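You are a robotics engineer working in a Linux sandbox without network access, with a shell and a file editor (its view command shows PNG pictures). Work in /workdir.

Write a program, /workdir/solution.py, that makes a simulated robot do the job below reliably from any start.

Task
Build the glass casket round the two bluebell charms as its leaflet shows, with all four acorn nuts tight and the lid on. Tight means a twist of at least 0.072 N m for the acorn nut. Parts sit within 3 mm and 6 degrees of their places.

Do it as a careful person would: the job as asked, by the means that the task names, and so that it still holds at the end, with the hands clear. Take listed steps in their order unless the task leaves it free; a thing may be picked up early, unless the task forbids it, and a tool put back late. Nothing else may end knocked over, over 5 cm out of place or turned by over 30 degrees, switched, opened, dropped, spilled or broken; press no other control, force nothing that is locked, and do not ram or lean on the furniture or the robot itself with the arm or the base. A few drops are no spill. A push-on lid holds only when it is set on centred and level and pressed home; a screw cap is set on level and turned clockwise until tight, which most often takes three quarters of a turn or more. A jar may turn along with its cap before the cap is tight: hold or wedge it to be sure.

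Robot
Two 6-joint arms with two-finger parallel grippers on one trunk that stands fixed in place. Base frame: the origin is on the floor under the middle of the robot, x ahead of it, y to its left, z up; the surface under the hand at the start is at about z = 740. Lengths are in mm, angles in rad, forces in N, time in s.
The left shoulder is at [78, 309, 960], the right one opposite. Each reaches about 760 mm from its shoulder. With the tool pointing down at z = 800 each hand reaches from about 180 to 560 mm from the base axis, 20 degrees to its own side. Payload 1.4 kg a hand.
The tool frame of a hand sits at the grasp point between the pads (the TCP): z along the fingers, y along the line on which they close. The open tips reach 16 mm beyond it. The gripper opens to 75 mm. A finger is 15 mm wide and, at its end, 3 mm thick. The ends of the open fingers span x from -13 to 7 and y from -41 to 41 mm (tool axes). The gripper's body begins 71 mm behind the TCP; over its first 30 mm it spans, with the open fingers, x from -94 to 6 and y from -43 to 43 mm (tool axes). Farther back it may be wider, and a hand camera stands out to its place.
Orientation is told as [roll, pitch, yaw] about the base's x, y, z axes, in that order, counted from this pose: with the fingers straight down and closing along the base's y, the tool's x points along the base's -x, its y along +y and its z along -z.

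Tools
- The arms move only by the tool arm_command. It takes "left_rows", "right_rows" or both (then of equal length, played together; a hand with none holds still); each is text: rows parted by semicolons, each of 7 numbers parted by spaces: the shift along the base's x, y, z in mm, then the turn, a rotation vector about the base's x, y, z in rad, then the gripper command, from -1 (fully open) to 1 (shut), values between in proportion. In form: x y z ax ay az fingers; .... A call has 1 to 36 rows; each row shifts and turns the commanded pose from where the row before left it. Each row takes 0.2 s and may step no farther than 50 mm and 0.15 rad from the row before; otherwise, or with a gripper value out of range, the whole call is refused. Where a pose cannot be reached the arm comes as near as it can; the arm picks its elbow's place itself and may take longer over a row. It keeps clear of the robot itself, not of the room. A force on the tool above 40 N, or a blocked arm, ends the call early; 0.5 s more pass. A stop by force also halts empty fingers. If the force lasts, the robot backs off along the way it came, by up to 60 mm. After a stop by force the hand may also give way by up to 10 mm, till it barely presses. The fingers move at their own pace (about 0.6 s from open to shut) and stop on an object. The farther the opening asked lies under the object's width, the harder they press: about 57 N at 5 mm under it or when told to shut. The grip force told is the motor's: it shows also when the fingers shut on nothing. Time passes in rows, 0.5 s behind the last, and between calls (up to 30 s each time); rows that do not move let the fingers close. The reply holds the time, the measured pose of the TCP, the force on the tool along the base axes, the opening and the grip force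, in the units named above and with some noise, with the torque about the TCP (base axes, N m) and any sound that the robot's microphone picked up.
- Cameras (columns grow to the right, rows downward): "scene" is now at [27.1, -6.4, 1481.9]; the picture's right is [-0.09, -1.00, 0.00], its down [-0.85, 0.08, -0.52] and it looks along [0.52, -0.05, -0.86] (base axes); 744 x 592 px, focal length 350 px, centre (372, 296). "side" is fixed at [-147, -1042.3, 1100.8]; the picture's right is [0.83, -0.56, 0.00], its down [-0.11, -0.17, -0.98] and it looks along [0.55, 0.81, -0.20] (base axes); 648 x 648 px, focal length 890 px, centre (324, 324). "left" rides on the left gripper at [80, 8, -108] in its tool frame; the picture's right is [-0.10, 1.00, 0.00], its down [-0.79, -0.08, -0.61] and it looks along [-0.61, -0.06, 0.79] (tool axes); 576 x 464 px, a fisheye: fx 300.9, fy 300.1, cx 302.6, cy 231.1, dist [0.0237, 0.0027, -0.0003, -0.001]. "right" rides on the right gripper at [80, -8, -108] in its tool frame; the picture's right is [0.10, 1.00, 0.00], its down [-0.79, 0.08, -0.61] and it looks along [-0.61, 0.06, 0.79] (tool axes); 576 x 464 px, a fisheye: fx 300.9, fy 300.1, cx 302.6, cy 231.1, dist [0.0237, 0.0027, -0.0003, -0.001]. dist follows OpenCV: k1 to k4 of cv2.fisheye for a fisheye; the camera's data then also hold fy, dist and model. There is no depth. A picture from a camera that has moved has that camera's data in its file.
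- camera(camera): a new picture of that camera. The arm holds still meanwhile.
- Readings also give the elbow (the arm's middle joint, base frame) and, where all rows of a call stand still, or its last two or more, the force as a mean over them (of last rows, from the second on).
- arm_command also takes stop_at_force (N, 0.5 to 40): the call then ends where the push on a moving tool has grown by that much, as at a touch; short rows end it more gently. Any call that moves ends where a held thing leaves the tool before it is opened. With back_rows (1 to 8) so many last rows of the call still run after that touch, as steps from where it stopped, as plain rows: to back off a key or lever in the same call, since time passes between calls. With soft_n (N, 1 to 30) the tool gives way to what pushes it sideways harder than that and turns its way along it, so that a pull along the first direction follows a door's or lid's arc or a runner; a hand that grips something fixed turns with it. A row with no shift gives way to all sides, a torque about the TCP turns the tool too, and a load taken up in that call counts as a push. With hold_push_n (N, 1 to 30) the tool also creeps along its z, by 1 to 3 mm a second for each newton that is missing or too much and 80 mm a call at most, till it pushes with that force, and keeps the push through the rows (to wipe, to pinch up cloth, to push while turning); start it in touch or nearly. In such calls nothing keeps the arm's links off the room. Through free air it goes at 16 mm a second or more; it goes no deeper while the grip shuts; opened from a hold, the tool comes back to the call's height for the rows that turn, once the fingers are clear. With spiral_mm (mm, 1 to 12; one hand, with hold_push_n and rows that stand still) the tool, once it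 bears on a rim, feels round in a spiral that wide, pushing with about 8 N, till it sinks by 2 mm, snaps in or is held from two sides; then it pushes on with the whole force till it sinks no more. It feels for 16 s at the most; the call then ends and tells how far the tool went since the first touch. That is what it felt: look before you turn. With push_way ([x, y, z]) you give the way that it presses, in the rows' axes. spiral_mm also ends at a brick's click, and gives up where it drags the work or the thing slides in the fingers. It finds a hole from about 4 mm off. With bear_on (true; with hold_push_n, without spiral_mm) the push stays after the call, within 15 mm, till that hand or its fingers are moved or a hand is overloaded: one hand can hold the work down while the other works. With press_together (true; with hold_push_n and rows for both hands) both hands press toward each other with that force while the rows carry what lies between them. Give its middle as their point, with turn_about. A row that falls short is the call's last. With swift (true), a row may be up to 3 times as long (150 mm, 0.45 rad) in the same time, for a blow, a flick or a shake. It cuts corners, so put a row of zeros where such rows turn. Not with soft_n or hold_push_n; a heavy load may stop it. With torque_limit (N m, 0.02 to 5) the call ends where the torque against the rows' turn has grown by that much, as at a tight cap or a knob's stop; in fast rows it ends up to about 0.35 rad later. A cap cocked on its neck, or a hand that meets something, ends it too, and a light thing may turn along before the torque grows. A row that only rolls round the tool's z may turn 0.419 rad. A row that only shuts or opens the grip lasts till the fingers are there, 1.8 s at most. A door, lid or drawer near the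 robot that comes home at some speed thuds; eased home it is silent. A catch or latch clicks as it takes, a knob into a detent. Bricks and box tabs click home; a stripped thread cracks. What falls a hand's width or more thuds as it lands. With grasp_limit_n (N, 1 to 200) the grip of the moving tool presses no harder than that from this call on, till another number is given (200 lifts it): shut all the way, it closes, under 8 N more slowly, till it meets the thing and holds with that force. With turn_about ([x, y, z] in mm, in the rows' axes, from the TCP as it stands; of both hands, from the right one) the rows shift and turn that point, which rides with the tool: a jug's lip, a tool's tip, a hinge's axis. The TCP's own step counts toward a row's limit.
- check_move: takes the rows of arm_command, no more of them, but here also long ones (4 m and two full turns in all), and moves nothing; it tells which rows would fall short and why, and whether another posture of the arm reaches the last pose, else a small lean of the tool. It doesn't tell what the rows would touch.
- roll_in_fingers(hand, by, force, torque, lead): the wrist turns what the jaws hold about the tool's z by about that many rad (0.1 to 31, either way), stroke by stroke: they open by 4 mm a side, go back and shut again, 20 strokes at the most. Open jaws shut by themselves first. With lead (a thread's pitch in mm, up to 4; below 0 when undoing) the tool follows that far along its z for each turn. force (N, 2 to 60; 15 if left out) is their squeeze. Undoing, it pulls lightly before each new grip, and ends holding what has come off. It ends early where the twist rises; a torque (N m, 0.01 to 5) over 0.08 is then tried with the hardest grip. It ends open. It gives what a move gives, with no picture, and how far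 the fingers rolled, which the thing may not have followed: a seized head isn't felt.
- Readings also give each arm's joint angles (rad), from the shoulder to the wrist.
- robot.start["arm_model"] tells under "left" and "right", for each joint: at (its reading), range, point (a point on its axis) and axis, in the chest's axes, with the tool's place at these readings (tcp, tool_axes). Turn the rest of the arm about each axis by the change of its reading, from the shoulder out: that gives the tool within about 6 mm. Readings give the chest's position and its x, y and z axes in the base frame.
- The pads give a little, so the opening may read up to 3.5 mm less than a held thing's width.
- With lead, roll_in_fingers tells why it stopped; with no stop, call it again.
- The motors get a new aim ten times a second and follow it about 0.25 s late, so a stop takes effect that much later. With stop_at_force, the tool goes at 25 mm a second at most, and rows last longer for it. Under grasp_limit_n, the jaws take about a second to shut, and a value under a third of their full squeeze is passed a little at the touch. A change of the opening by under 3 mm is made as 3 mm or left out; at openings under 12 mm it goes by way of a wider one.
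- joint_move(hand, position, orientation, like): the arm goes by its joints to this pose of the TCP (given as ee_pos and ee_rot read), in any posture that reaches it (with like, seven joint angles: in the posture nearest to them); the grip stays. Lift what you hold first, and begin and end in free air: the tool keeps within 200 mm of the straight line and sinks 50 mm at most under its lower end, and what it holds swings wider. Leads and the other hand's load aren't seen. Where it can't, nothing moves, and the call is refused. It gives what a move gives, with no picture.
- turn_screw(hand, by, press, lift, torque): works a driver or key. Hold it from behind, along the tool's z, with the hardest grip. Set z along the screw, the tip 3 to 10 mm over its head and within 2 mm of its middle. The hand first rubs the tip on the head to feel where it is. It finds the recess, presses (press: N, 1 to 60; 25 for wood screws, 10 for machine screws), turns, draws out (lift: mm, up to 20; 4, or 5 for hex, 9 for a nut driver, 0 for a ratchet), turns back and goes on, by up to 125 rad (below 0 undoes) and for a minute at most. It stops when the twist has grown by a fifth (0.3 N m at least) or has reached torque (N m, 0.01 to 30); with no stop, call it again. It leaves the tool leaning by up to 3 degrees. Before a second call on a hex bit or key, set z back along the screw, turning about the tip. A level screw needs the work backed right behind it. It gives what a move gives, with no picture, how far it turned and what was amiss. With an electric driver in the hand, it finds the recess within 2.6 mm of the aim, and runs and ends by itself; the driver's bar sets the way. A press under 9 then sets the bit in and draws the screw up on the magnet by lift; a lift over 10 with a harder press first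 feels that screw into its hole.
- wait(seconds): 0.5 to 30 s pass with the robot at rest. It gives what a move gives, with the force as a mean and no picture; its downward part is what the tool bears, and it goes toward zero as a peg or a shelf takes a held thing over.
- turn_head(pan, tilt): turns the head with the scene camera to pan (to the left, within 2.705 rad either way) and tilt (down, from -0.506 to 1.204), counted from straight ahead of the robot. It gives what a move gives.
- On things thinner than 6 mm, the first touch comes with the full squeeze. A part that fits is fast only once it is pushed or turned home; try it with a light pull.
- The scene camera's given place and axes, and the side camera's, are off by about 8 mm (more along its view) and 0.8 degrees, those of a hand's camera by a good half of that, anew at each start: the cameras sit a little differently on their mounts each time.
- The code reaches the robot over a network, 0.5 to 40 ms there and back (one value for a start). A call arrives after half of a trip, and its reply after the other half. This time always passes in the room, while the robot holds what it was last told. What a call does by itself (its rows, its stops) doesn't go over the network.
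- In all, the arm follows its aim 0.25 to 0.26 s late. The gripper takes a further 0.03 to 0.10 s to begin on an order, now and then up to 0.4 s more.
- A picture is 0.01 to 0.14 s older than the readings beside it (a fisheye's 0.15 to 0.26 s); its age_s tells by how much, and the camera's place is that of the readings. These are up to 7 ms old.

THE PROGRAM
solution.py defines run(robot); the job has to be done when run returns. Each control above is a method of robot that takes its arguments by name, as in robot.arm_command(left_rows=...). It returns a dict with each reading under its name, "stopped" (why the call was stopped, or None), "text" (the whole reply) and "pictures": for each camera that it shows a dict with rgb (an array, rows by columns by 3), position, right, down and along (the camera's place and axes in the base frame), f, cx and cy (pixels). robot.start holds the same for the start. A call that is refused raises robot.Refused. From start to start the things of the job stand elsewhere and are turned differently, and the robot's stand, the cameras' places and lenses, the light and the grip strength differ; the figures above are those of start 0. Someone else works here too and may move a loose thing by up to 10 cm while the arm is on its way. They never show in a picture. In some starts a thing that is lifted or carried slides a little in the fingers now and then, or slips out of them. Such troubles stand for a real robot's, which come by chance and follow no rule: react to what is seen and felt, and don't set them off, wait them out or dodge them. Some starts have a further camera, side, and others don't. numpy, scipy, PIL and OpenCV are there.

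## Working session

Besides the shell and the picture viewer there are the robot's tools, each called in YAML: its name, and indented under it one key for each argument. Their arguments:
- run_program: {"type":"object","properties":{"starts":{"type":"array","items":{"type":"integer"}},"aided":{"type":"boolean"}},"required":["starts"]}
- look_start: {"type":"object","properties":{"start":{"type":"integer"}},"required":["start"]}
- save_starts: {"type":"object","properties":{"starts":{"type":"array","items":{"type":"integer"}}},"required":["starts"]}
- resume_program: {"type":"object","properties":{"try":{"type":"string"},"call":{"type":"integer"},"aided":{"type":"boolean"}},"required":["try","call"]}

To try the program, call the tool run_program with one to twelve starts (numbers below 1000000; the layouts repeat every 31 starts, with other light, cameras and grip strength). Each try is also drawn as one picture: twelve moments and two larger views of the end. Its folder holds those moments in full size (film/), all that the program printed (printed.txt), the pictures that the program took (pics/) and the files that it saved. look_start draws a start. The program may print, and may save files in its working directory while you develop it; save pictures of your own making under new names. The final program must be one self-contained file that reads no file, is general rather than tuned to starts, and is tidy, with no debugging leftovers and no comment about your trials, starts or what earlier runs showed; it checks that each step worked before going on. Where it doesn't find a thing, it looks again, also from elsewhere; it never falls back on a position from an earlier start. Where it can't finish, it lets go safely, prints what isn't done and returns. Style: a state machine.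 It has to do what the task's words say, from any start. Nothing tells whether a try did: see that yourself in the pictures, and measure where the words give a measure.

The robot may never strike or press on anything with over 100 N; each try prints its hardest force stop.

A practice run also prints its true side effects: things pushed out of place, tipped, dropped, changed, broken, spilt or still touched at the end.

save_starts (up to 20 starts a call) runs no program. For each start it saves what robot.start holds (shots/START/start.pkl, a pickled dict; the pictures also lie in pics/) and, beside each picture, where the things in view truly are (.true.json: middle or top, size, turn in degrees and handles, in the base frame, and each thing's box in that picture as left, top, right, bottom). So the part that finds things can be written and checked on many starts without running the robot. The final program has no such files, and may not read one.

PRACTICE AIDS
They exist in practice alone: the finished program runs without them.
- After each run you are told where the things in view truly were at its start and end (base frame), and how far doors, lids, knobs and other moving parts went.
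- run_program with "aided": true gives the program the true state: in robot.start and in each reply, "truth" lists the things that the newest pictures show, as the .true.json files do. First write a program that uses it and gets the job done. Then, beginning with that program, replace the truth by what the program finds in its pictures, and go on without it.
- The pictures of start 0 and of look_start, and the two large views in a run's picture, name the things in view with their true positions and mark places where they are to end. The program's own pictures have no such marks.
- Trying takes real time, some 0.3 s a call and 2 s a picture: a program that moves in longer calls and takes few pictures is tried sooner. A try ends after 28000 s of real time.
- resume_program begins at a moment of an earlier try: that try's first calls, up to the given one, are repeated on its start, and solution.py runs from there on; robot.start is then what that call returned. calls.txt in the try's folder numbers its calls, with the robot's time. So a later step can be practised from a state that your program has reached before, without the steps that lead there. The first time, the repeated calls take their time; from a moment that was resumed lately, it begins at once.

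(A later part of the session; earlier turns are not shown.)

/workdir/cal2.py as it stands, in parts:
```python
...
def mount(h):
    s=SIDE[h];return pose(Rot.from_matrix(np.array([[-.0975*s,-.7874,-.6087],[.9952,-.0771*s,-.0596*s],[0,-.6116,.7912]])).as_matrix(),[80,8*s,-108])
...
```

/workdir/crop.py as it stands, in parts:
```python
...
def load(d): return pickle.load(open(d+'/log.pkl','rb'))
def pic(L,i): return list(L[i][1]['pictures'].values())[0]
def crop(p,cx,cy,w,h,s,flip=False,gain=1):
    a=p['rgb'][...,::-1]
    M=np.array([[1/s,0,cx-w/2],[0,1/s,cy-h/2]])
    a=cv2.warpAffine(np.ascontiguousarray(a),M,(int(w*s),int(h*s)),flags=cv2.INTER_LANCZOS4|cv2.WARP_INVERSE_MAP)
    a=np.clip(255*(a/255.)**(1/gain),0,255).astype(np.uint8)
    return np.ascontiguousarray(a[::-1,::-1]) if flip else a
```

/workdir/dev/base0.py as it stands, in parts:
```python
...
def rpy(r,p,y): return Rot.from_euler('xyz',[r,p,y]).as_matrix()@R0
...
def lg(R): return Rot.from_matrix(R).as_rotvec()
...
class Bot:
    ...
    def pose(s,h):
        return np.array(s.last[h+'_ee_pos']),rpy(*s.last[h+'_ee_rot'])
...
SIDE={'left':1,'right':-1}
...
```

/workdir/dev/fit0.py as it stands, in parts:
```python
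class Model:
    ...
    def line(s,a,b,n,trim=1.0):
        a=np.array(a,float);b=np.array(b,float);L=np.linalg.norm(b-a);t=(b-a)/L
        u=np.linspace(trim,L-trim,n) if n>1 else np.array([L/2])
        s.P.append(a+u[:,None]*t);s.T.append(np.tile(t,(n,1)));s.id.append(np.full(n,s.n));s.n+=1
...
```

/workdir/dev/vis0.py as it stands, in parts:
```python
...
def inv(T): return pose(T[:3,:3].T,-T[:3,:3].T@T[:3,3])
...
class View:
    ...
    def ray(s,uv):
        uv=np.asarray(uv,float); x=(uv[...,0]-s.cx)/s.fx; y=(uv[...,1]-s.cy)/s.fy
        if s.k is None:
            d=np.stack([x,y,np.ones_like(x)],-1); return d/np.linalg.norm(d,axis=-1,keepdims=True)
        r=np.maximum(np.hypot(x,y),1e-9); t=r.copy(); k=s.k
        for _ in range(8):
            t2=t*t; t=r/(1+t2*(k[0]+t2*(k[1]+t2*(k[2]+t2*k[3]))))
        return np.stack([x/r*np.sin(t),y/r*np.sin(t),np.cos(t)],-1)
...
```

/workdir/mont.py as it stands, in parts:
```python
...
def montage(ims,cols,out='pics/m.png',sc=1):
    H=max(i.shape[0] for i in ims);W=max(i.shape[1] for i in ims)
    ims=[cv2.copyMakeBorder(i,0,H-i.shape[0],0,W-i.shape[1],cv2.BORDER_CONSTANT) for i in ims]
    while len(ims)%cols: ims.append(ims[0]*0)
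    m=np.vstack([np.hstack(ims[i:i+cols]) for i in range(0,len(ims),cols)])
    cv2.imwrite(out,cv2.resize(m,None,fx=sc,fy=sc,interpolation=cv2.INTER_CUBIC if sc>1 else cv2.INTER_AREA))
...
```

View /workdir/start0/pics/000_scene.png

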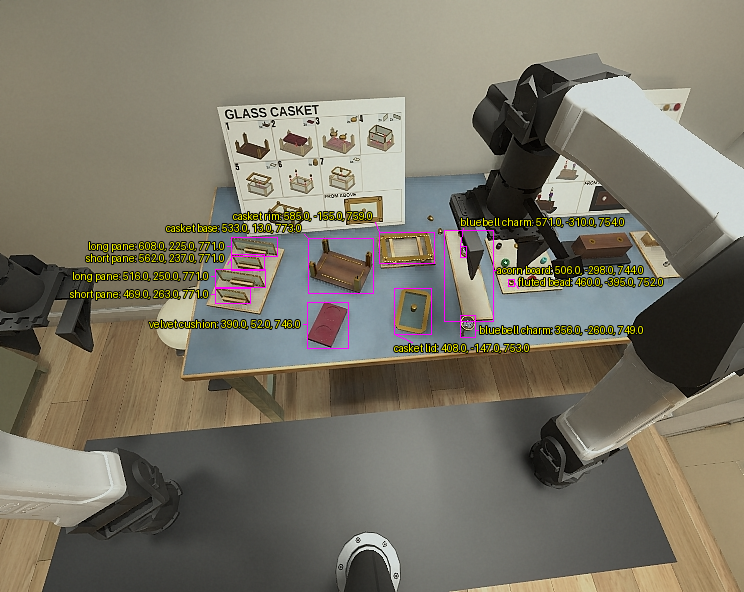

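```bash
cd /workdir && cat cal1.py cal2.py crop.py mont.py lst.py show.py; cat dev/e3.py; ls runs/006_start3 runs/006_start3/pics | head -30; python3 lst.py | head -80
```

```text
import sys
exec(open('dev/base0.py').read());exec(open('dev/vis0.py').read());exec(open('dev/fit0.py').read())
from crop import *
import g_base,g_rest
gb=dict(hx=65,hy=44.7,h=8,ch=-.3,H=55,px=57.1,py=37.05,qx=57,qy=37,po=6,pi=6,sw=1.9,sd=2.6,r=2,top=67,rx=50.7,ry=30.8,rz=9.8,rr=.85)
MODS={'casket base':(g_base.base(gb),740),'casket rim':(g_rest.rim(dict(hx=64,hy=44.05,ix=51.1,iy=31.05,z0=.6,px=57.1,py=37.1,r=2.35)),757)}
if __name__=='__main__':
  for d in sys.argv[1:]:
    L=load(d);tr={t['name']:t for t in L[2][1]['truth']};out=[]
    for i,(tag,r,c) in enumerate(L):
        if not tag.endswith('cal'): continue
        r=L[i-1][1];h=tag[4:-3];v=View(pic(L,i));dark_mask(v)
        for name,(m,z) in MODS.items():
            t=tr[name];W=flat(*t['centre'][:2],z,np.radians(t['yaw']));T=inv(v.T)@W
            P=m.points(inv(T)[:3,3])[0]
            if free(v,v.proj(app(T,P))).mean()<.6 or np.linalg.norm(T[:3,3])>280: continue
            T,s=max([refine(v,m,T) for T in coarse(v,m,T)[:3]],key=lambda c:c[1])
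            C=W@inv(T);dp=C[:3,3]-v.T[:3,3];dr=np.degrees(lg(C[:3,:3]@v.T[:3,:3].T))
            k,P,tg,n,st,off=match(v,m,T,2,1)
            out.append(dict(i=i,h=h,name=name,W=W,T=T,s=s,Tc=v.T,q=ik(h,np.array(r[h+'_ee_pos']),rpy(*r[h+'_ee_rot']))[0],qc=ik(h,*c[h])[0],tool=pose(rpy(*r[h+'_ee_rot']),r[h+'_ee_pos'])))
            if len(out)%12<3 and d==sys.argv[1]: print(i,h,name[7:],round(s,2),dp.round(1),dr.round(1),np.degrees(out[-1]['qc']-out[-1]['q']))
    pickle.dump(out,open(d+'/cal.pkl','wb'))
exec(open('dev/base0.py').read());exec(open('dev/vis0.py').read())
from scipy.optimize import least_squares
def frames(h,q):
    s=SIDE[h];o=[]
    R=Rz(-s*q[0]); p=np.array([60,300.*s,960]);o.append((p,R[:,2]*-s));p=p+R@[20,0,0]
    R=R@Ry(q[1]);o.append((p,R[:,1])); p=p+R@[0,0,264]
    R=R@Ry(q[2]-np.pi/2);o.append((p,R[:,1])); p=p+R@[245,0,60]
    R=R@Ry(q[3]-np.pi/2);o.append((p,R[:,1])); p=p+R@[0,0,-74]
    R=R@Rx(s*(q[4]-np.pi/2));o.append((p,R[:,0]*s));R=R@Rz(s*q[5]);o.append((p,R[:,2]*s)); p=p+R@[-44,0,-166.3]
    return o,p,R@R0
def grav(h,q):
    o,p,R=frames(h,q)
    ms=[(1,1.3,(o[1][0]+o[2][0])/2),(2,1.0,(o[2][0]+o[3][0])/2),(3,.45,(o[3][0]+o[4][0])/2),(4,.35,o[4][0]+R@[0,0,20]),(5,.6,p+R@[-35,0,-90])]
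    return np.array([sum(np.cross(c-o[j][0],[0,0,-9.8*m])@o[j][1] for k,m,c in ms if k>=j)/1000 for j in range(6)])
def mount(h):
    s=SIDE[h];return pose(Rot.from_matrix(np.array([[-.0975*s,-.7874,-.6087],[.9952,-.0771*s,-.0596*s],[0,-.6116,.7912]])).as_matrix(),[80,8*s,-108])
if __name__=='__main__':
 for d in('3','8'):
  O=[x for x in pickle.load(open(f'runs/006_start{d}/cal.pkl','rb')) if x['s']>.45]
  for h in('left','right'):
    o=[x for x in O if x['h']==h];names=sorted({x['name'] for x in o})
    M=np.mean([inv(x['tool'])@x['Tc'] for x in o],0);M[:3,:3]=Rot.from_matrix(M[:3,:3]).as_matrix()
    for x in o:
        t=x['Tc']@inv(M);x['q']=ik(h,t[:3,3],t[:3,:3])[0];x['g']=grav(h,x['q'])
    for mode in range(4):
        def res(p):
            r=[]
            for x in o:
                dq=p[:6].copy()
                if mode&1: dq+=p[12:18]*x['g']
                if mode&2: dq+=p[18:24]*np.tanh((x['qc']-x['q'])/.002)
                pp,R=fk(h,x['q']+D(dq));k=names.index(x['name']);w=p[24+4*k:][:4]
                C=pose(R,pp)@delta(p[6:12]*[1,1,1,D(1),D(1),D(1)])@M
                E=inv(x['W']@flat(w[0],w[1],w[3],D(w[2])))@C@x['T']
                r.append(np.r_[E[:3,3]/.3,np.degrees(lg(E[:3,:3]))/.12])
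            return np.r_[np.ravel(r),p/np.r_[[3]*6,[3]*3,[.4]*3,[.5]*6,[.3]*6,[.3,.3,.3,.5]*len(names)]]
        s=least_squares(res,np.zeros(24+4*len(names)),loss='soft_l1');p=s.x;r=s.fun[:6*len(o)].reshape(-1,6)*([.3]*3+[.12]*3)
        print(d,h,mode,'rms',np.sqrt((r**2).mean(0)),'\n    dq',p[:6],'mount',p[6:12],'g',p[12:18] if mode&1 else'','b',p[18:24] if mode&2 else'')
import pickle,cv2,numpy as np
from mont import montage
def load(d): return pickle.load(open(d+'/log.pkl','rb'))
def pic(L,i): return list(L[i][1]['pictures'].values())[0]
def crop(p,cx,cy,w,h,s,flip=False,gain=1):
    a=p['rgb'][...,::-1]
    M=np.array([[1/s,0,cx-w/2],[0,1/s,cy-h/2]])
    a=cv2.warpAffine(np.ascontiguousarray(a),M,(int(w*s),int(h*s)),flags=cv2.INTER_LANCZOS4|cv2.WARP_INVERSE_MAP)
    a=np.clip(255*(a/255.)**(1/gain),0,255).astype(np.uint8)
    return np.ascontiguousarray(a[::-1,::-1]) if flip else a
import sys,pickle,cv2,numpy as np
def montage(ims,cols,out='pics/m.png',sc=1):
    H=max(i.shape[0] for i in ims);W=max(i.shape[1] for i in ims)
    ims=[cv2.copyMakeBorder(i,0,H-i.shape[0],0,W-i.shape[1],cv2.BORDER_CONSTANT) for i in ims]
    while len(ims)%cols: ims.append(ims[0]*0)
    m=np.vstack([np.hstack(ims[i:i+cols]) for i in range(0,len(ims),cols)])
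    cv2.imwrite(out,cv2.resize(m,None,fx=sc,fy=sc,interpolation=cv2.INTER_CUBIC if sc>1 else cv2.INTER_AREA))
if __name__=='__main__':
    L=pickle.load(open(sys.argv[1]+'/log.pkl','rb'));ims=[]
    for i,(tag,r,c) in enumerate(L):
        if any(tag.endswith(t) for t in sys.argv[2].split(',')):
            for k,p in r['pictures'].items():
                im=np.ascontiguousarray(p['rgb'][...,::-1]);cv2.putText(im,str(i),(5,20),0,.6,(0,255,0),2);ims.append(im)
    montage(ims,int(sys.argv[3]) if len(sys.argv)>3 else 3)
import json,glob,sys,pickle,numpy as np
for s in range(31):
    seen={}
    for f in sorted(glob.glob(f'shots/{s}/pics/*.true.json')):
        for t in json.load(open(f))['things']:
            seen[(t['name'],tuple(t['centre']))]=t
    out=[]
    for k,t in sorted(seen.items()):
        n={'acorn nut':'N','bluebell charm':'C','casket base':'B','casket lid':'L','casket rim':'R','long pane':'LP','short pane':'SP','velvet cushion':'V','acorn board':'AB','fluted bead':None,'rim board':None}.get(t['name'],t['name'])
        if n is None: continue
        c=t['centre']
        if n in('N','C'): out.append(f"{n}({c[0]:.0f},{c[1]:.0f},{c[2]:.0f} t{t['tilt']})")
        elif n in ('LP','SP'): out.append(f"{n}({c[0]:.0f},{c[1]:.0f})")
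        else: out.append(f"{n}({c[0]:.0f},{c[1]:.0f} y{t['yaw']:.0f})")
    print(s,' '.join(out))
import json,glob,sys,pickle,numpy as np
for s in range(31):
    seen={}
    for f in sorted(glob.glob(f'shots/{s}/pics/*.true.json')):
        for t in json.load(open(f))['things']:
            seen[(t['name'],tuple(t['centre']))]=t
    if s in map(int,sys.argv[1:]):
      print('start',s)
      for k,t in sorted(seen.items()):
        print('  ',t['name'],t['centre'],t['size'],t['yaw'],t['tilt'],t['foot_top_z'],{k:v for k,v in t.items() if k not in('name','centre','size','yaw','tilt','foot_top_z','box')})
def low(p,R): return min((p+R@np.array(x,float))[2] for x in [(0,41,16),(0,-41,16),(95,0,-108),(-94,43,-71),(-94,-43,-71)])
def run(robot):
    b=Bot(robot); rng=np.random.default_rng(1)
    tr={}
    jgo(b,'right',np.array([250,-450,980.]),rpy(0,0,D(-30)))
    jgo(b,'left',np.array([250,450,980.]),rpy(0,0,D(30)))
    r=b.cam('scene')
    for t in r['truth']: tr[t['name']]=np.array(t['centre'])
    for h,names in(('left',['casket base','casket base','velvet cushion','long pane']),('right',['casket base','casket rim','casket lid'])):
        k=0
        while k<36:
            t=tr[names[k//3%len(names)]]
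            R=Rz(rng.uniform(-2,2))@Ry(rng.uniform(-.7,.4))@Rx(rng.uniform(-.3,.3))@R0
            p=t-R@[rng.uniform(-10,30),0,rng.uniform(70,110)]
            q,m,jm=ik(h,p,R)
            if m<15 or jm<.1 or low(p,R)<835 or p[0]>640: continue
            q0=ik(h,*b.cmd[h])[0]
            if min(low(*fk(h,q0+(q-q0)*u)) for u in np.linspace(0,1,9))<828: continue
            jgo(b,h,p,R); b.cam(h,'cal')
            for s in(1,-1):
                jgo(b,h,*fk(h,q+s*.03*np.sign(rng.normal(size=6)))); jgo(b,h,p,R); b.cam(h,'cal')
            k+=3
        jgo(b,h,np.array([300,SIDE[h]*400,980.]),rpy(0,0,D(30)*SIDE[h]))
    for g in(-.5,0,.5,1,-1):
        b.go('left',*b.cmd['left'],g=g,hold=4);b.cam('left','grip')
        b.go('right',*b.cmd['right'],g=g,hold=4);b.cam('right','grip')
    P=np.array([380,0,900.])
    jgo(b,'right',P+[0,-100,0],rpy(0,0,0))
    R=Rz(-np.pi/2)@Ry(D(-60))@R0
    jgo(b,'left',P-R@[55,0,30],R)
    b.go('right',P+[0,-40,0],rpy(0,0,0),g=1,hold=4);b.cam('left','fing')
    b.go('right',P+[0,-40,0],rpy(0,0,0),g=-1,hold=4);b.cam('left','fing')
    b.go('right',P+[0,-60,0],rpy(0,0,D(35)),g=-1,hold=4);b.cam('left','fing')
    b.go('right',P+[0,-140,0],rpy(0,0,D(90)),g=-.5,hold=4);b.cam('left','fing')
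    b.go('right',P+[0,-100,0],rpy(0,0,D(-60)),g=-.5,hold=4);b.cam('left','fing')
    b.cam('side','fing')
    b.save()
runs/006_start3:
cal.pkl
calls.txt
film
film.png
log.pkl
pics
printed.txt
solution.py

runs/006_start3/pics:
000_left.json
000_left.png
000_right.json
000_right.png
000_scene.json
000_scene.png
000_side.json
000_side.png
003_scene.json
003_scene.png
005_left.json
005_left.png
009_left.json
009_left.png
012_left.json
012_left.png
015_left.json
015_left.png
018_left.json
0 AB(506,-298 y-92) N(515,-321,755 t90) N(617,-306,755 t90) N(642,-256,747 t90) N(685,-240,747 t90) C(356,-260,749 t19) C(571,-310,754 t0) B(533,13 y-116) L(408,-147 y-18) R(585,-155 y-90) LP(516,250) LP(608,225) SP(469,263) SP(562,237) V(390,52 y155)
1 N(344,-1,747 t90) N(368,93,747 t90) N(373,-114,747 t90) N(548,-251,746 t90) C(355,-48,746 t0) C(773,-202,752 t19) B(561,133 y59) L(449,-59 y-92) R(569,-56 y-96) LP(517,338) LP(611,360) SP(470,327) SP(564,349) V(403,164 y27)
2 AB(460,-245 y-90) N(280,-231,747 t90) N(312,-151,747 t90) N(362,44,747 t90) N(387,3,747 t90) C(312,-345,746 t0) C(694,-154,746 t0) B(510,88 y-86) L(391,-118 y-102) R(532,-113 y-94) LP(381,252) LP(476,239) SP(333,259) SP(428,246) V(332,110 y-12)
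3 AB(514,-260 y-92) N(353,-335,747 t90) N(422,-248,754 t90) N(492,-306,746 t90) N(530,-209,749 t0) C(660,-382,746 t0) C(715,-251,746 t0) B(569,60 y93) L(398,-65 y165) R(586,-115 y-81) LP(414,241) LP(509,225) SP(367,249) SP(462,233) V(460,72 y80)
4 AB(598,-316 y-89) N(383,-331,747 t90) N(476,-39,747 t90) N(492,13,747 t90) N(784,-171,747 t90) C(539,-181,746 t0) C(572,-293,754 t0) B(598,63 y75) L(429,-169 y113) R(637,-138 y-93) LP(488,243) LP(584,233) SP(440,248) SP(536,238) V(402,65 y-5)
5 AB(258,-343 y-137) N(305,-47,747 t90) N(349,1,747 t90) N(402,-449,747 t90) N(517,-472,747 t90) C(192,-229,754 t0) C(301,-411,754 t0) B(518,-110 y74) L(326,-156 y-132) R(390,-267 y-133) LP(611,99) LP(694,50) SP(570,123) SP(653,74) V(429,38 y167)
6 N(347,96,747 t90) N(408,-176,755 t90) N(417,88,747 t90) N(726,-98,747 t90) C(359,-230,746 t0) C(481,-31,746 t0) B(554,144 y-174) L(367,2 y-29) R(590,8 y-90) faceted bead(460,-295 y0) glass pearl(460,-345 y0) LP(463,387) LP(554,419) SP(418,371) SP(509,403) V(392,207 y50)
7 N(344,114,747 t90) N(493,-28,747 t90) N(537,-104,755 t90) N(606,106,747 t90) C(372,-183,753 t23) C(683,-122,746 t0) B(556,195 y-2) L(402,-10 y-163) R(585,-5 y-90) faceted bead(460,-295 y0) glass pearl(460,-345 y0) LP(475,407) LP(566,377) SP(429,422) SP(520,392) V(380,198 y-60)
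8 AB(510,-295 y-90) N(344,-255,747 t90) N(345,-317,747 t90) N(617,-33,747 t90) N(707,-235,747 t90) C(350,-378,746 t0) C(640,-301,754 t0) B(528,63 y-81) L(459,-144 y77) R(585,-155 y-90) LP(429,236) LP(524,243) SP(381,232) SP(476,239) V(405,63 y11)
9 N(327,-19,747 t90) N(372,-161,747 t90) N(531,-282,755 t90) N(680,-196,747 t90) C(343,-212,746 t0) C(385,-291,754 t0) B(558,67 y80) L(409,-49 y-99) R(575,-120 y-93) glass pearl(460,-445 y0) LP(427,268) LP(522,276) pane board(451,270 y-85) SP(379,264) SP(475,272) V(424,95 y-136)
10 AB(505,-259 y-87) N(320,-201,747 t90) N(417,-255,755 t90) N(449,-151,747 t90) N(759,-273,747 t90) C(389,-338,746 t0) C(763,-210,746 t0) B(540,98 y154) L(451,-50 y-94) R(577,-115 y-85) LP(472,302) LP(561,268) pane board(494,294 y-111) SP(427,320) SP(517,285) V(354,-28 y97)
11 AB(514,-356 y-95) N(341,-247,747 t90) N(370,-178,747 t90) N(693,-265,747 t90) N(704,-219,747 t90) C(343,-83,746 t0) C(572,-337,754 t0) B(547,-21 y-103) L(460,-220 y-79) R(574,-191 y-91) LP(507,165) LP(599,194) SP(461,150) SP(553,179) V(400,11 y-30)
12 AB(510,-195 y-90) N(343,-325,747 t90) N(346,72,747 t90) N(452,-102,747 t90) N(499,-112,747 t90) C(325,-215,746 t0) C(754,-188,746 t0) B(535,160 y-141) L(428,-35 y1) R(593,-22 y-86) LP(515,351) LP(610,367) SP(468,344) SP(563,359) V(371,222 y11)
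13 AB(564,-282 y-90) N(389,-248,747 t90) N(443,-228,749 t0) N(526,-303,755 t90) N(619,-316,755 t90) C(442,-317,754 t0) C(447,-189,746 t0) B(639,39 y-91) L(423,-80 y128) R(602,-145 y-76) LP(516,259) LP(610,239) SP(469,269) SP(563,249) V(515,82 y-53)
14 N(334,-237,747 t90) N(505,-77,747 t90) N(506,-161,747 t90) N(541,-250,754 t90) C(354,-67,746 t0) C(429,-229,754 t28) B(550,83 y80) L(440,-105 y-90) R(589,-80 y-89) faceted bead(460,-395 y0) glass pearl(460,-445 y0) LP(420,273) LP(502,321) SP(378,248) SP(461,297) V(382,40 y90)
15 AB(510,-295 y-90) N(334,-270,747 t90) N(343,-16,747 t90) N(438,-89,747 t90) N(750,-249,747 t90) C(340,-389,746 t0) C(467,-141,746 t0) B(526,35 y49) L(353,-133 y118) R(575,-161 y-95) LP(494,228) LP(585,260) pane board(517,236 y-71) SP(449,212) SP(540,244) V(341,202 y115)
16 AB(510,-245 y-90) N(333,-222,747 t90) N(384,-166,747 t90) N(484,-154,747 t90) N(753,-327,747 t90) C(383,-329,746 t0) C(588,-226,754 t0) B(548,65 y-81) L(399,-58 y-25) R(585,-105 y-90) LP(471,262) LP(566,270) pane board(495,264 y-85) SP(423,258) SP(518,266) V(363,63 y22)
17 AB(499,-309 y-86) N(360,-435,747 t90) N(400,-394,747 t90) N(445,-298,755 t90) N(450,-210,747 t90) C(644,-300,750 t20) C(699,-164,746 t0) B(525,17 y-80) L(415,-123 y179) R(567,-164 y-90) LP(485,225) LP(572,185) SP(441,245) SP(528,205) V(351,33 y123)
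18 N(413,5,747 t90) N(501,-255,755 t90) N(531,-278,755 t90) C(316,-429,746 t0) C(376,-192,746 t0) B(515,72 y84) L(392,-105 y-180) R(532,-138 y-79) faceted bead(410,-445 y0) glass pearl(410,-495 y0) LP(455,245) LP(547,271) SP(408,232) SP(501,258) V(338,69 y167)
19 AB(459,-210 y-87) N(302,-115,747 t90) N(362,-173,746 t90) N(435,197,747 t90) N(557,-157,746 t90) C(361,-111,746 t0) C(726,-136,746 t0) B(520,120 y-86) L(340,-19 y-10) R(527,-47 y-86) LP(415,356) LP(511,344) SP(368,362) SP(463,350) V(347,135 y55)
20 AB(560,-195 y-90) N(473,27,747 t90) N(511,61,747 t90) N(520,11,747 t90) N(746,-143,747 t90) C(380,-203,746 t0) C(395,25,746 t0) B(571,157 y153) L(481,-78 y92) R(615,-24 y-95) LP(540,337) LP(636,327) SP(492,342) SP(588,332) V(405,183 y-153)
21 N(306,122,747 t90) N(345,78,747 t90) N(498,-202,755 t90) N(531,-228,755 t90) C(375,-169,754 t0) C(599,-164,746 t0) B(469,159 y-65) L(399,-57 y-93) R(534,-37 y-91) glass pearl(410,-395 y0) LP(439,361) LP(534,374) pane board(463,364 y-82) SP(392,354) SP(487,368) V(303,257 y-98)
22 AB(331,-253 y-141) N(285,-73,747 t90) N(518,-450,747 t90) N(519,-384,747 t90) N(545,-103,747 t90) C(339,-229,754 t0) C(640,-61,746 t0) B(506,47 y134) L(409,-92 y-108) R(481,-205 y-135) LP(653,196) LP(680,103) SP(640,242) SP(666,150) V(343,18 y38)
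23 AB(494,-246 y-98) N(288,-148,747 t90) N(318,-239,747 t90) N(404,-20,747 t90) N(448,0,747 t90) C(328,4,746 t0) C(607,-264,754 t0) B(527,94 y102) L(420,-119 y93) R(535,-105 y-90) LP(410,314) LP(505,305) pane board(433,311 y-95) SP(362,318) SP(457,309) V(397,102 y82)
24 N(327,-51,747 t90) N(387,-325,747 t90) N(496,54,747 t90) N(606,-291,746 t90) C(351,-119,746 t0) C(607,-238,754 t0) B(584,105 y-81) L(438,-99 y-90) R(557,-114 y-98) LP(464,278) LP(555,309) SP(418,263) SP(509,294) V(373,43 y-100)
25 AB(537,-286 y-91) N(344,-216,747 t90) N(424,-26,747 t90) N(543,-283,754 t90) N(550,-334,746 t90) C(364,-424,746 t0) C(767,-330,746 t0) B(533,13 y179) L(413,-120 y7) R(560,-158 y-90) LP(528,243) LP(624,245) SP(480,241) SP(576,244) V(398,104 y70)
26 N(335,48,747 t90) N(387,-259,755 t90) N(521,-263,755 t90) N(764,-185,747 t90) C(337,-283,746 t0) C(786,-254,746 t0) B(523,79 y30) L(397,-108 y127) R(580,-117 y-91) faceted bead(460,-395 y0) glass pearl(460,-445 y0) LP(522,276) LP(618,280) SP(474,274) SP(570,278) V(378,226 y119)
27 AB(510,-245 y-90) N(333,-175,747 t90) N(380,-172,747 t90) N(509,-119,747 t90) N(600,-215,755 t90) C(448,-131,746 t0) C(728,-297,746 t0) B(554,47 y-2) L(395,-14 y47) R(588,-99 y-85) LP(520,209) LP(616,206) SP(472,211) SP(568,208) V(394,164 y-86)
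28 N(340,-226,747 t90) N(464,-48,747 t90) N(493,-109,747 t90) N(708,-339,747 t90) C(351,-369,746 t0) C(665,-249,748 t5) B(579,60 y-77) L(372,-79 y0) R(585,-105 y-90) faceted bead(460,-395 y0) glass pearl(460,-445 y0) LP(451,261) LP(536,307) SP(409,238) SP(493,284) V(435,79 y-79)
29 N(306,29,747 t90) N(320,73,747 t90) N(351,31,747 t90) N(585,-194,755 t90) C(305,-247,746 t0) C(758,-160,746 t0) B(528,109 y1) L(355,-68 y-90) R(521,-51 y-79) faceted bead(410,-345 y0) glass pearl(410,-395 y0) LP(445,362) LP(540,374) SP(398,356) SP(493,368) V(381,189 y-98)
30 AB(410,-145 y-90) N(233,-76,747 t90) N(285,-133,755 t90) N(378,150,747 t90) N(447,-197,749 t0) C(296,-59,746 t0) C(707,-116,746 t0) B(422,235 y-172) L(286,54 y52) R(484,0 y-111) LP(354,400) LP(447,377) pane board(377,394 y-104) SP(307,412) SP(400,388) V(298,224 y-102)
```

```bash
cd /workdir && cat > t.py <<'E'
from crop import *
L=load('runs/006_start8')
I=[i for i,l in enumerate(L) if l[0].endswith('grip')]
print(I,[ (L[i][0],L[i-1][1][L[i][0][4:-4]+'_finger_gap']) for i in I])
ims=[crop(pic(L,i),300,320,500,290,1.5,gain=2.0) for i in (I[8],I[2],I[6],I[9])]
montage(ims,2)
print({k:v for k,v in pic(L,I[0]).items() if k!='rgb'})
E
python3 t.py
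```

```text
[198, 200, 202, 204, 206, 208, 210, 212, 214, 216] [('cam_leftgrip', 56.0), ('cam_rightgrip', 56.0), ('cam_leftgrip', 38.0), ('cam_rightgrip', 38.0), ('cam_leftgrip', 19.0), ('cam_rightgrip', 19.0), ('cam_leftgrip', 0.0), ('cam_rightgrip', 0.0), ('cam_leftgrip', 75.0), ('cam_rightgrip', 75.0)]
{'position': array([ 226.9,  367.3, 1086.9]), 'right': array([-4.144e-01,  9.101e-01, -5.000e-04]), 'down': array([0.7183, 0.3274, 0.6139]), 'along': array([ 0.559 ,  0.254 , -0.7894]), 'f': 300.9, 'cx': 302.6, 'cy': 231.1, 'fy': 300.1, 'dist': array([ 0.0237,  0.0027, -0.0003, -0.001 ]), 'model': 'fisheye', 'age_s': 0.211}
```

View /workdir/pics/m.png

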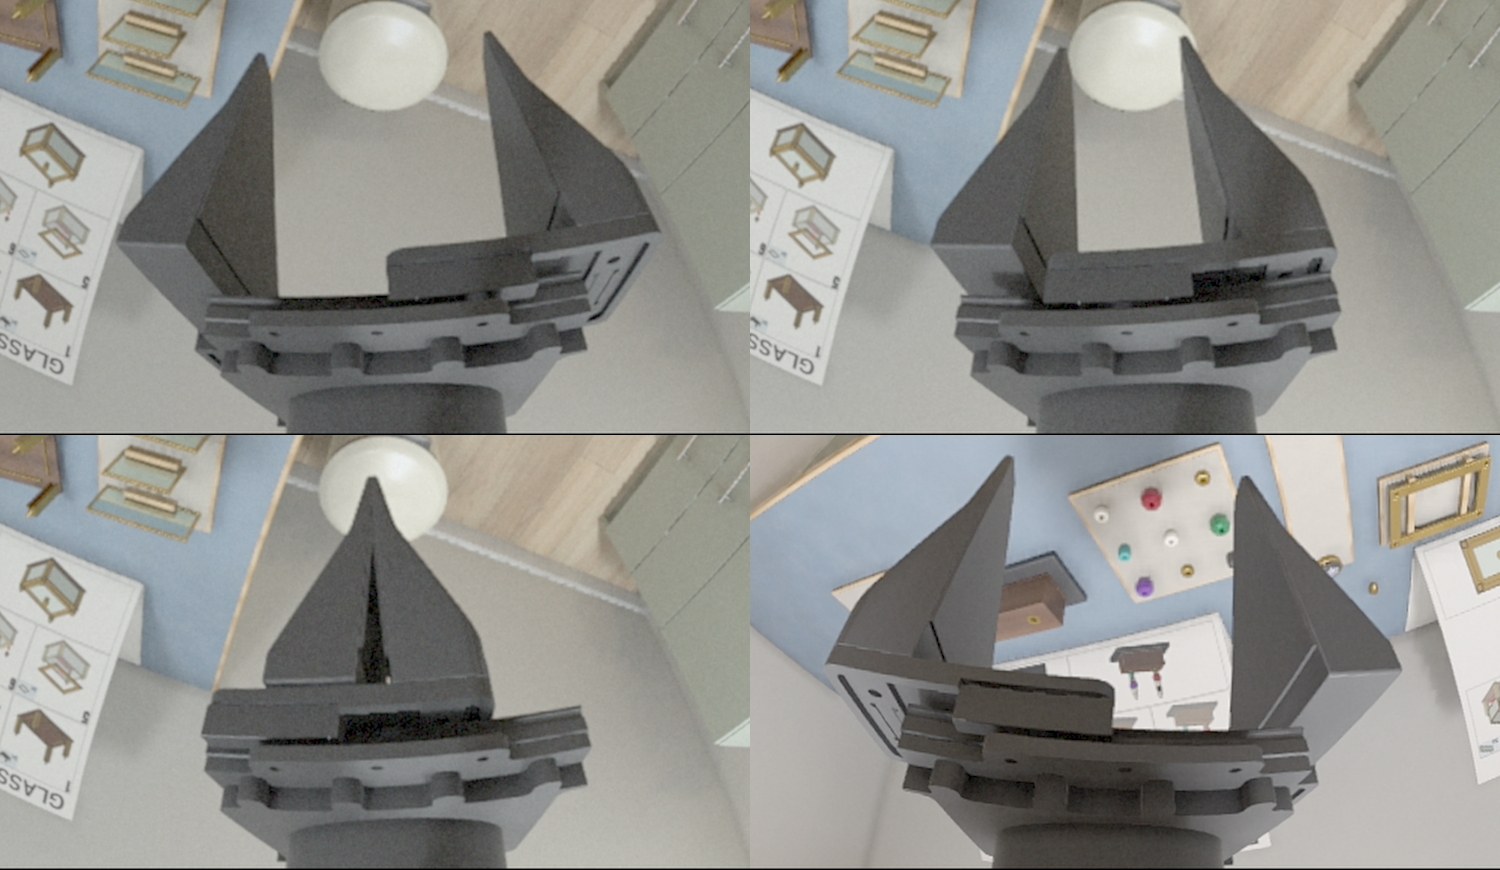

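```bash
cd /workdir && cat > t.py <<'E'
from crop import *
L=load('runs/006_start8')
def grid(a,x0,y0,s,step=20):
    for x in range(int(x0//step+1)*step,int(x0+a.shape[1]/s),step):
        cv2.line(a,(int((x-x0)*s),0),(int((x-x0)*s),8),(0,0,255),1);cv2.putText(a,str(x),(int((x-x0)*s)-12,20),0,.4,(0,0,255),1)
    for y in range(int(y0//step+1)*step,int(y0+a.shape[0]/s),step):
        cv2.line(a,(0,int((y-y0)*s)),(8,int((y-y0)*s)),(0,0,255),1);cv2.putText(a,str(y),(10,int((y-y0)*s)+4),0,.4,(0,0,255),1)
    return a
a=grid(crop(pic(L,214),310,310,400,260,3.7,gain=2.2),110,180,3.7)
cv2.imwrite('pics/m.png',a)
L=load('runs/006_start3')
I=[i for i,l in enumerate(L) if l[0].endswith('fing')]
print(I)
montage([crop(pic(L,i),300,200,400,330,1.3,gain=2) for i in I[:5]],3,'pics/m2.png')
E
python3 t.py
```

```text
[220, 222, 224, 226, 228, 229]
```

View /workdir/pics/m.png

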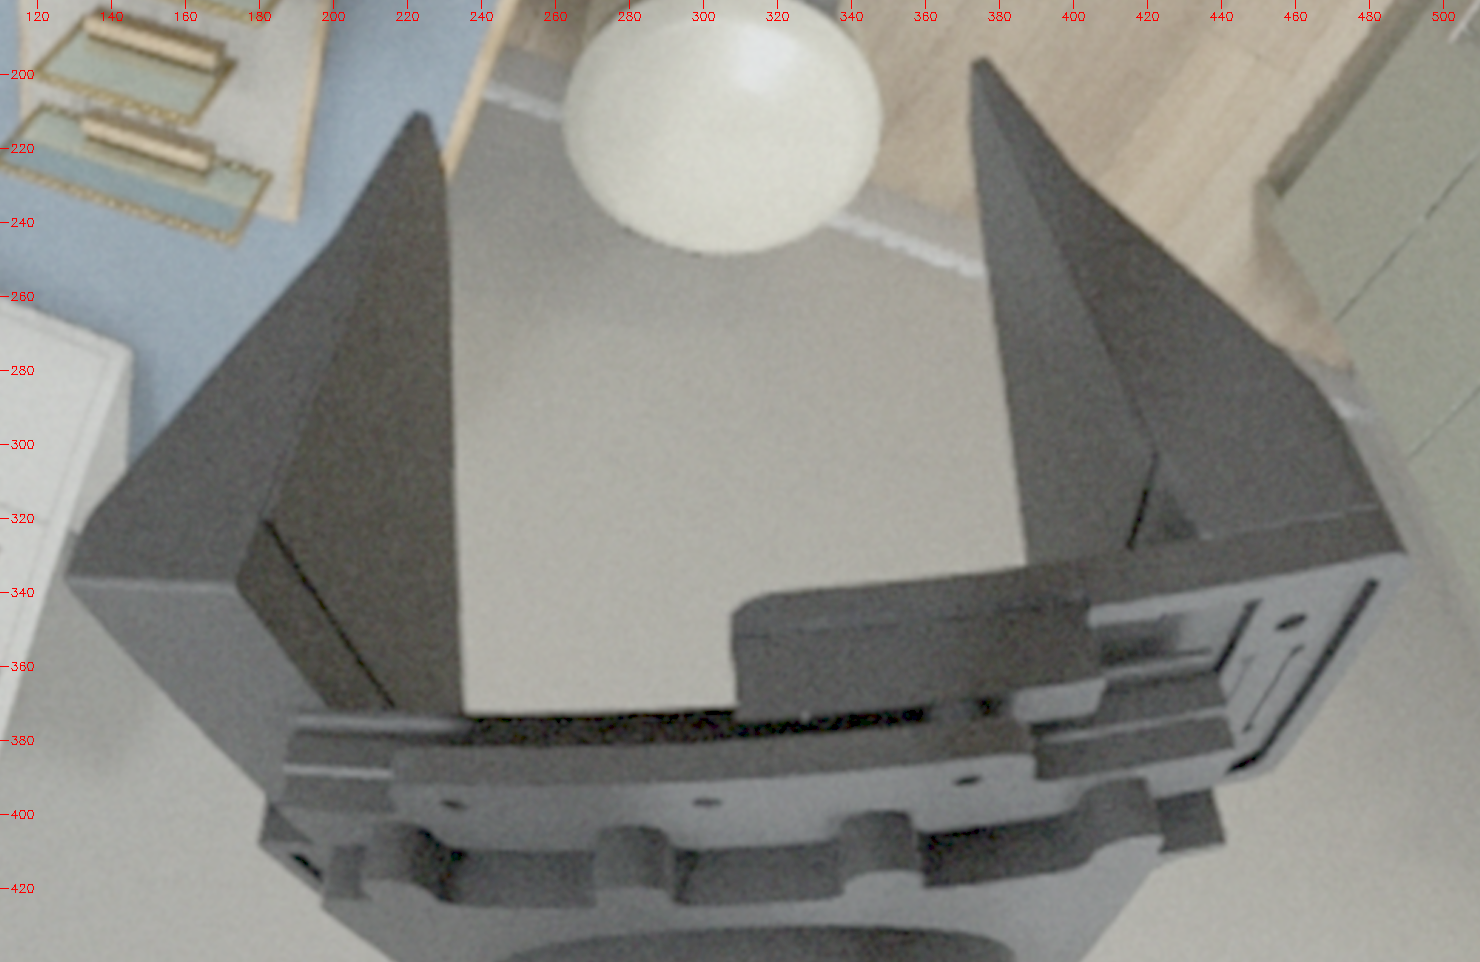

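View /workdir/pics/m2.png

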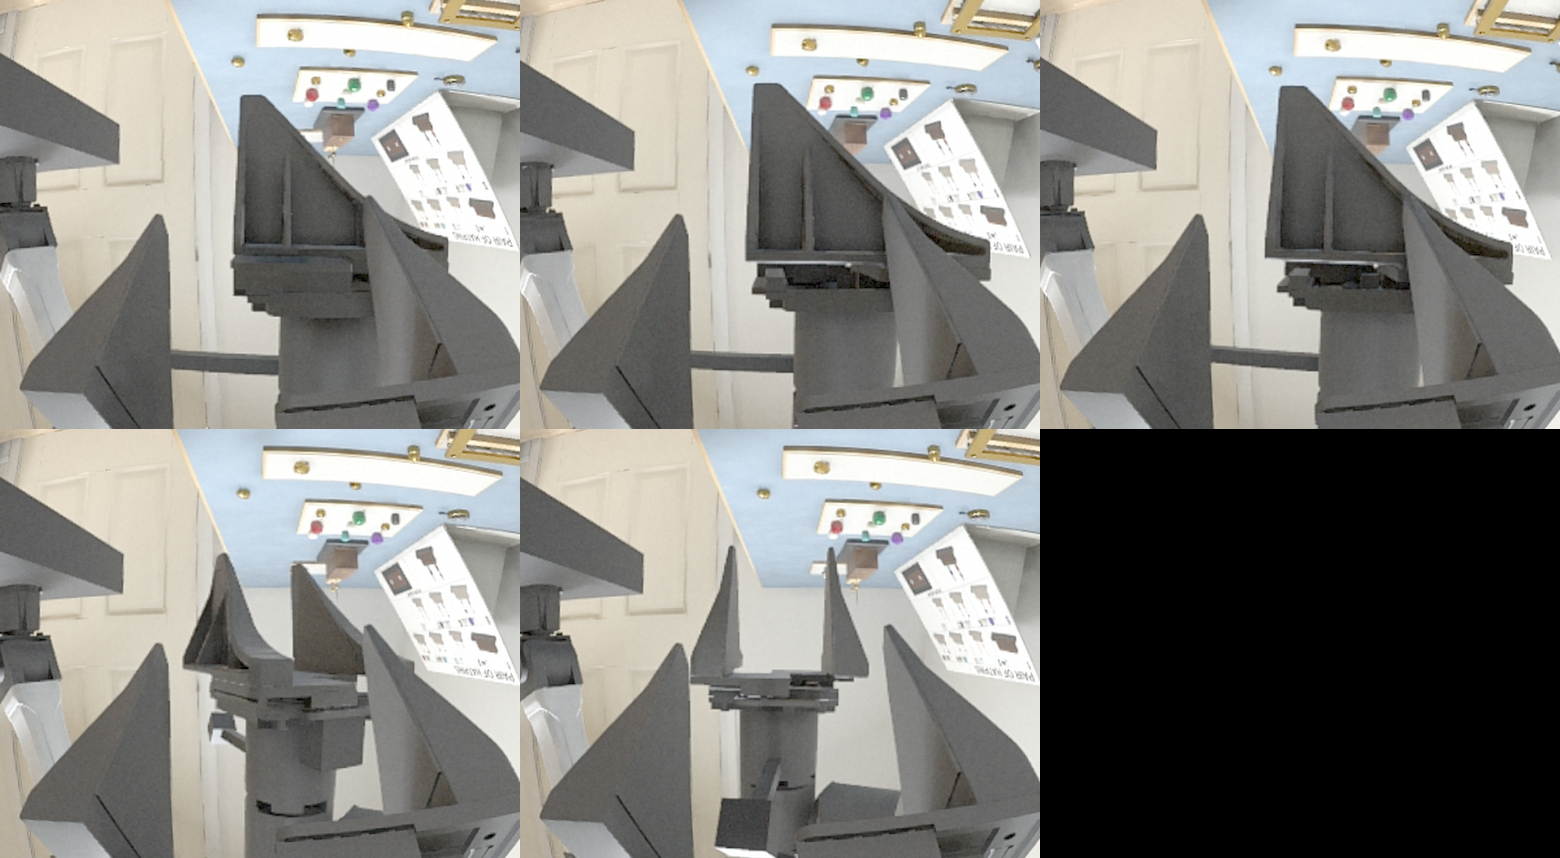

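```bash
cd /workdir && cat > g_fing.py <<'E'
exec(open('dev/base0.py').read());exec(open('dev/vis0.py').read());exec(open('dev/fit0.py').read())
from crop import *
from cal2 import mount
from scipy.optimize import least_squares
from scipy.sparse import lil_matrix
L=load('runs/006_start8')
v=View(pic(L,214));M=mount('left')
r=L[213][1];tool=pose(rpy(*r['left_ee_rot']),r['left_ee_pos']);print(inv(tool)@v.T,M)
def hit(uv,ax,val):
    d=M[:3,:3]@v.ray(np.array(uv,float));return M[:3,3]+d*(val-M[ax,3])/d[ax]
for uv in[(225.5,211.5),(230.5,229),(232.5,290),(235.5,371)]: print('in-',hit(uv,1,-37.5))
for uv in[(373,197),(372,212),(377.5,260),(387,332)]: print('in+',hit(uv,1,37.5))
for uv in[(221,211),(200,246),(168,279),(135,316),(127,336),(377,196.5),(401,226),(432,255),(466,285),(490,329),(387,333),(318,340)]: print('out',hit(uv,0,5))
for s in range(0,31,6):
    r=pickle.load(open(f'shots/{s}/start.pkl','rb'))
    for h in SIDE:
        E=inv(mount(h))@inv(pose(rpy(*r[h+'_ee_rot']),r[h+'_ee_pos']))@View(r['pictures'][h]).T
        p=r['pictures'][h];print(s,h,E[:3,3],np.degrees(lg(E[:3,:3])),p['f'],p['cx'],p['cy'],p['rgb'].shape,p['dist'])
E
python3 g_fing.py
```

```text
[[  -0.1    -0.79   -0.61   80.2 ]
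 [   1.     -0.08   -0.06    7.93]
 [  -0.     -0.61    0.79 -107.88]
 [   0.      0.      0.      1.  ]] [[  -0.1    -0.79   -0.61   80.  ]
 [   1.     -0.08   -0.06    8.  ]
 [  -0.     -0.61    0.79 -108.  ]
 [   0.      0.      0.      1.  ]]
in- [  3.39 -37.5   12.13]
in- [ -7.32 -37.5   11.91]
in- [-27.89 -37.5  -11.25]
in- [-51.49 -37.5  -43.95]
in+ [-5.2  37.5  27.88]
in+ [-15.64  37.5   28.86]
in+ [-32.69  37.5    7.85]
in+ [-49.32  37.5  -27.48]
out [  5.   -39.05  10.45]
out [  5.   -42.75 -15.33]
out [  5.   -51.38 -34.17]
out [  5.   -59.11 -52.37]
out [  5.   -58.93 -61.08]
out [ 5.   35.95 11.82]
out [  5.    41.26 -12.2 ]
out [  5.    48.53 -30.98]
out [  5.    55.92 -47.23]
out [  5.    57.13 -65.77]
out [  5.    25.05 -61.64]
out [  5.     5.07 -61.99]
0 left [-0.17  0.4   0.17] [-0.05  0.09 -0.04] 300.9 302.6 231.1 (464, 576, 3) [ 0.02  0.   -0.   -0.  ]
0 right [ 0.97 -0.26  0.74] [-0.11  0.13 -0.  ] 300.9 302.6 231.1 (464, 576, 3) [ 0.02  0.   -0.   -0.  ]
6 left [-0.43  0.29  0.12] [-0.02 -0.    0.07] 300.9 302.6 231.1 (464, 576, 3) [ 0.02  0.   -0.   -0.  ]
6 right [ 0.81 -0.02  0.61] [-0.03  0.06  0.06] 300.9 302.6 231.1 (464, 576, 3) [ 0.02  0.   -0.   -0.  ]
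12 left [-0.5   0.3   0.38] [ 0.01  0.14 -0.03] 300.9 302.6 231.1 (464, 576, 3) [ 0.02  0.   -0.   -0.  ]
12 right [0.71 0.07 0.43] [0.06 0.12 0.04] 300.9 302.6 231.1 (464, 576, 3) [ 0.02  0.   -0.   -0.  ]
18 left [0.14 0.34 0.46] [-0.06  0.1  -0.03] 300.9 302.6 231.1 (464, 576, 3) [ 0.02  0.   -0.   -0.  ]
18 right [ 0.41 -0.27  0.21] [-0.07  0.08 -0.04] 300.9 302.6 231.1 (464, 576, 3) [ 0.02  0.   -0.   -0.  ]
24 left [0.51 0.05 0.2 ] [ 0.01 -0.08  0.03] 300.9 302.6 231.1 (464, 576, 3) [ 0.02  0.   -0.   -0.  ]
24 right [-0.1  -0.63  0.34] [-0.02 -0.04  0.07] 300.9 302.6 231.1 (464, 576, 3) [ 0.02  0.   -0.   -0.  ]
30 left [0.02 0.17 0.  ] [ 0.02 -0.01  0.06] 300.9 302.6 231.1 (464, 576, 3) [ 0.02  0.   -0.   -0.  ]
30 right [ 0.04 -0.88  0.21] [-0.05 -0.05  0.02] 300.9 302.6 231.1 (464, 576, 3) [ 0.02  0.   -0.   -0.  ]
```

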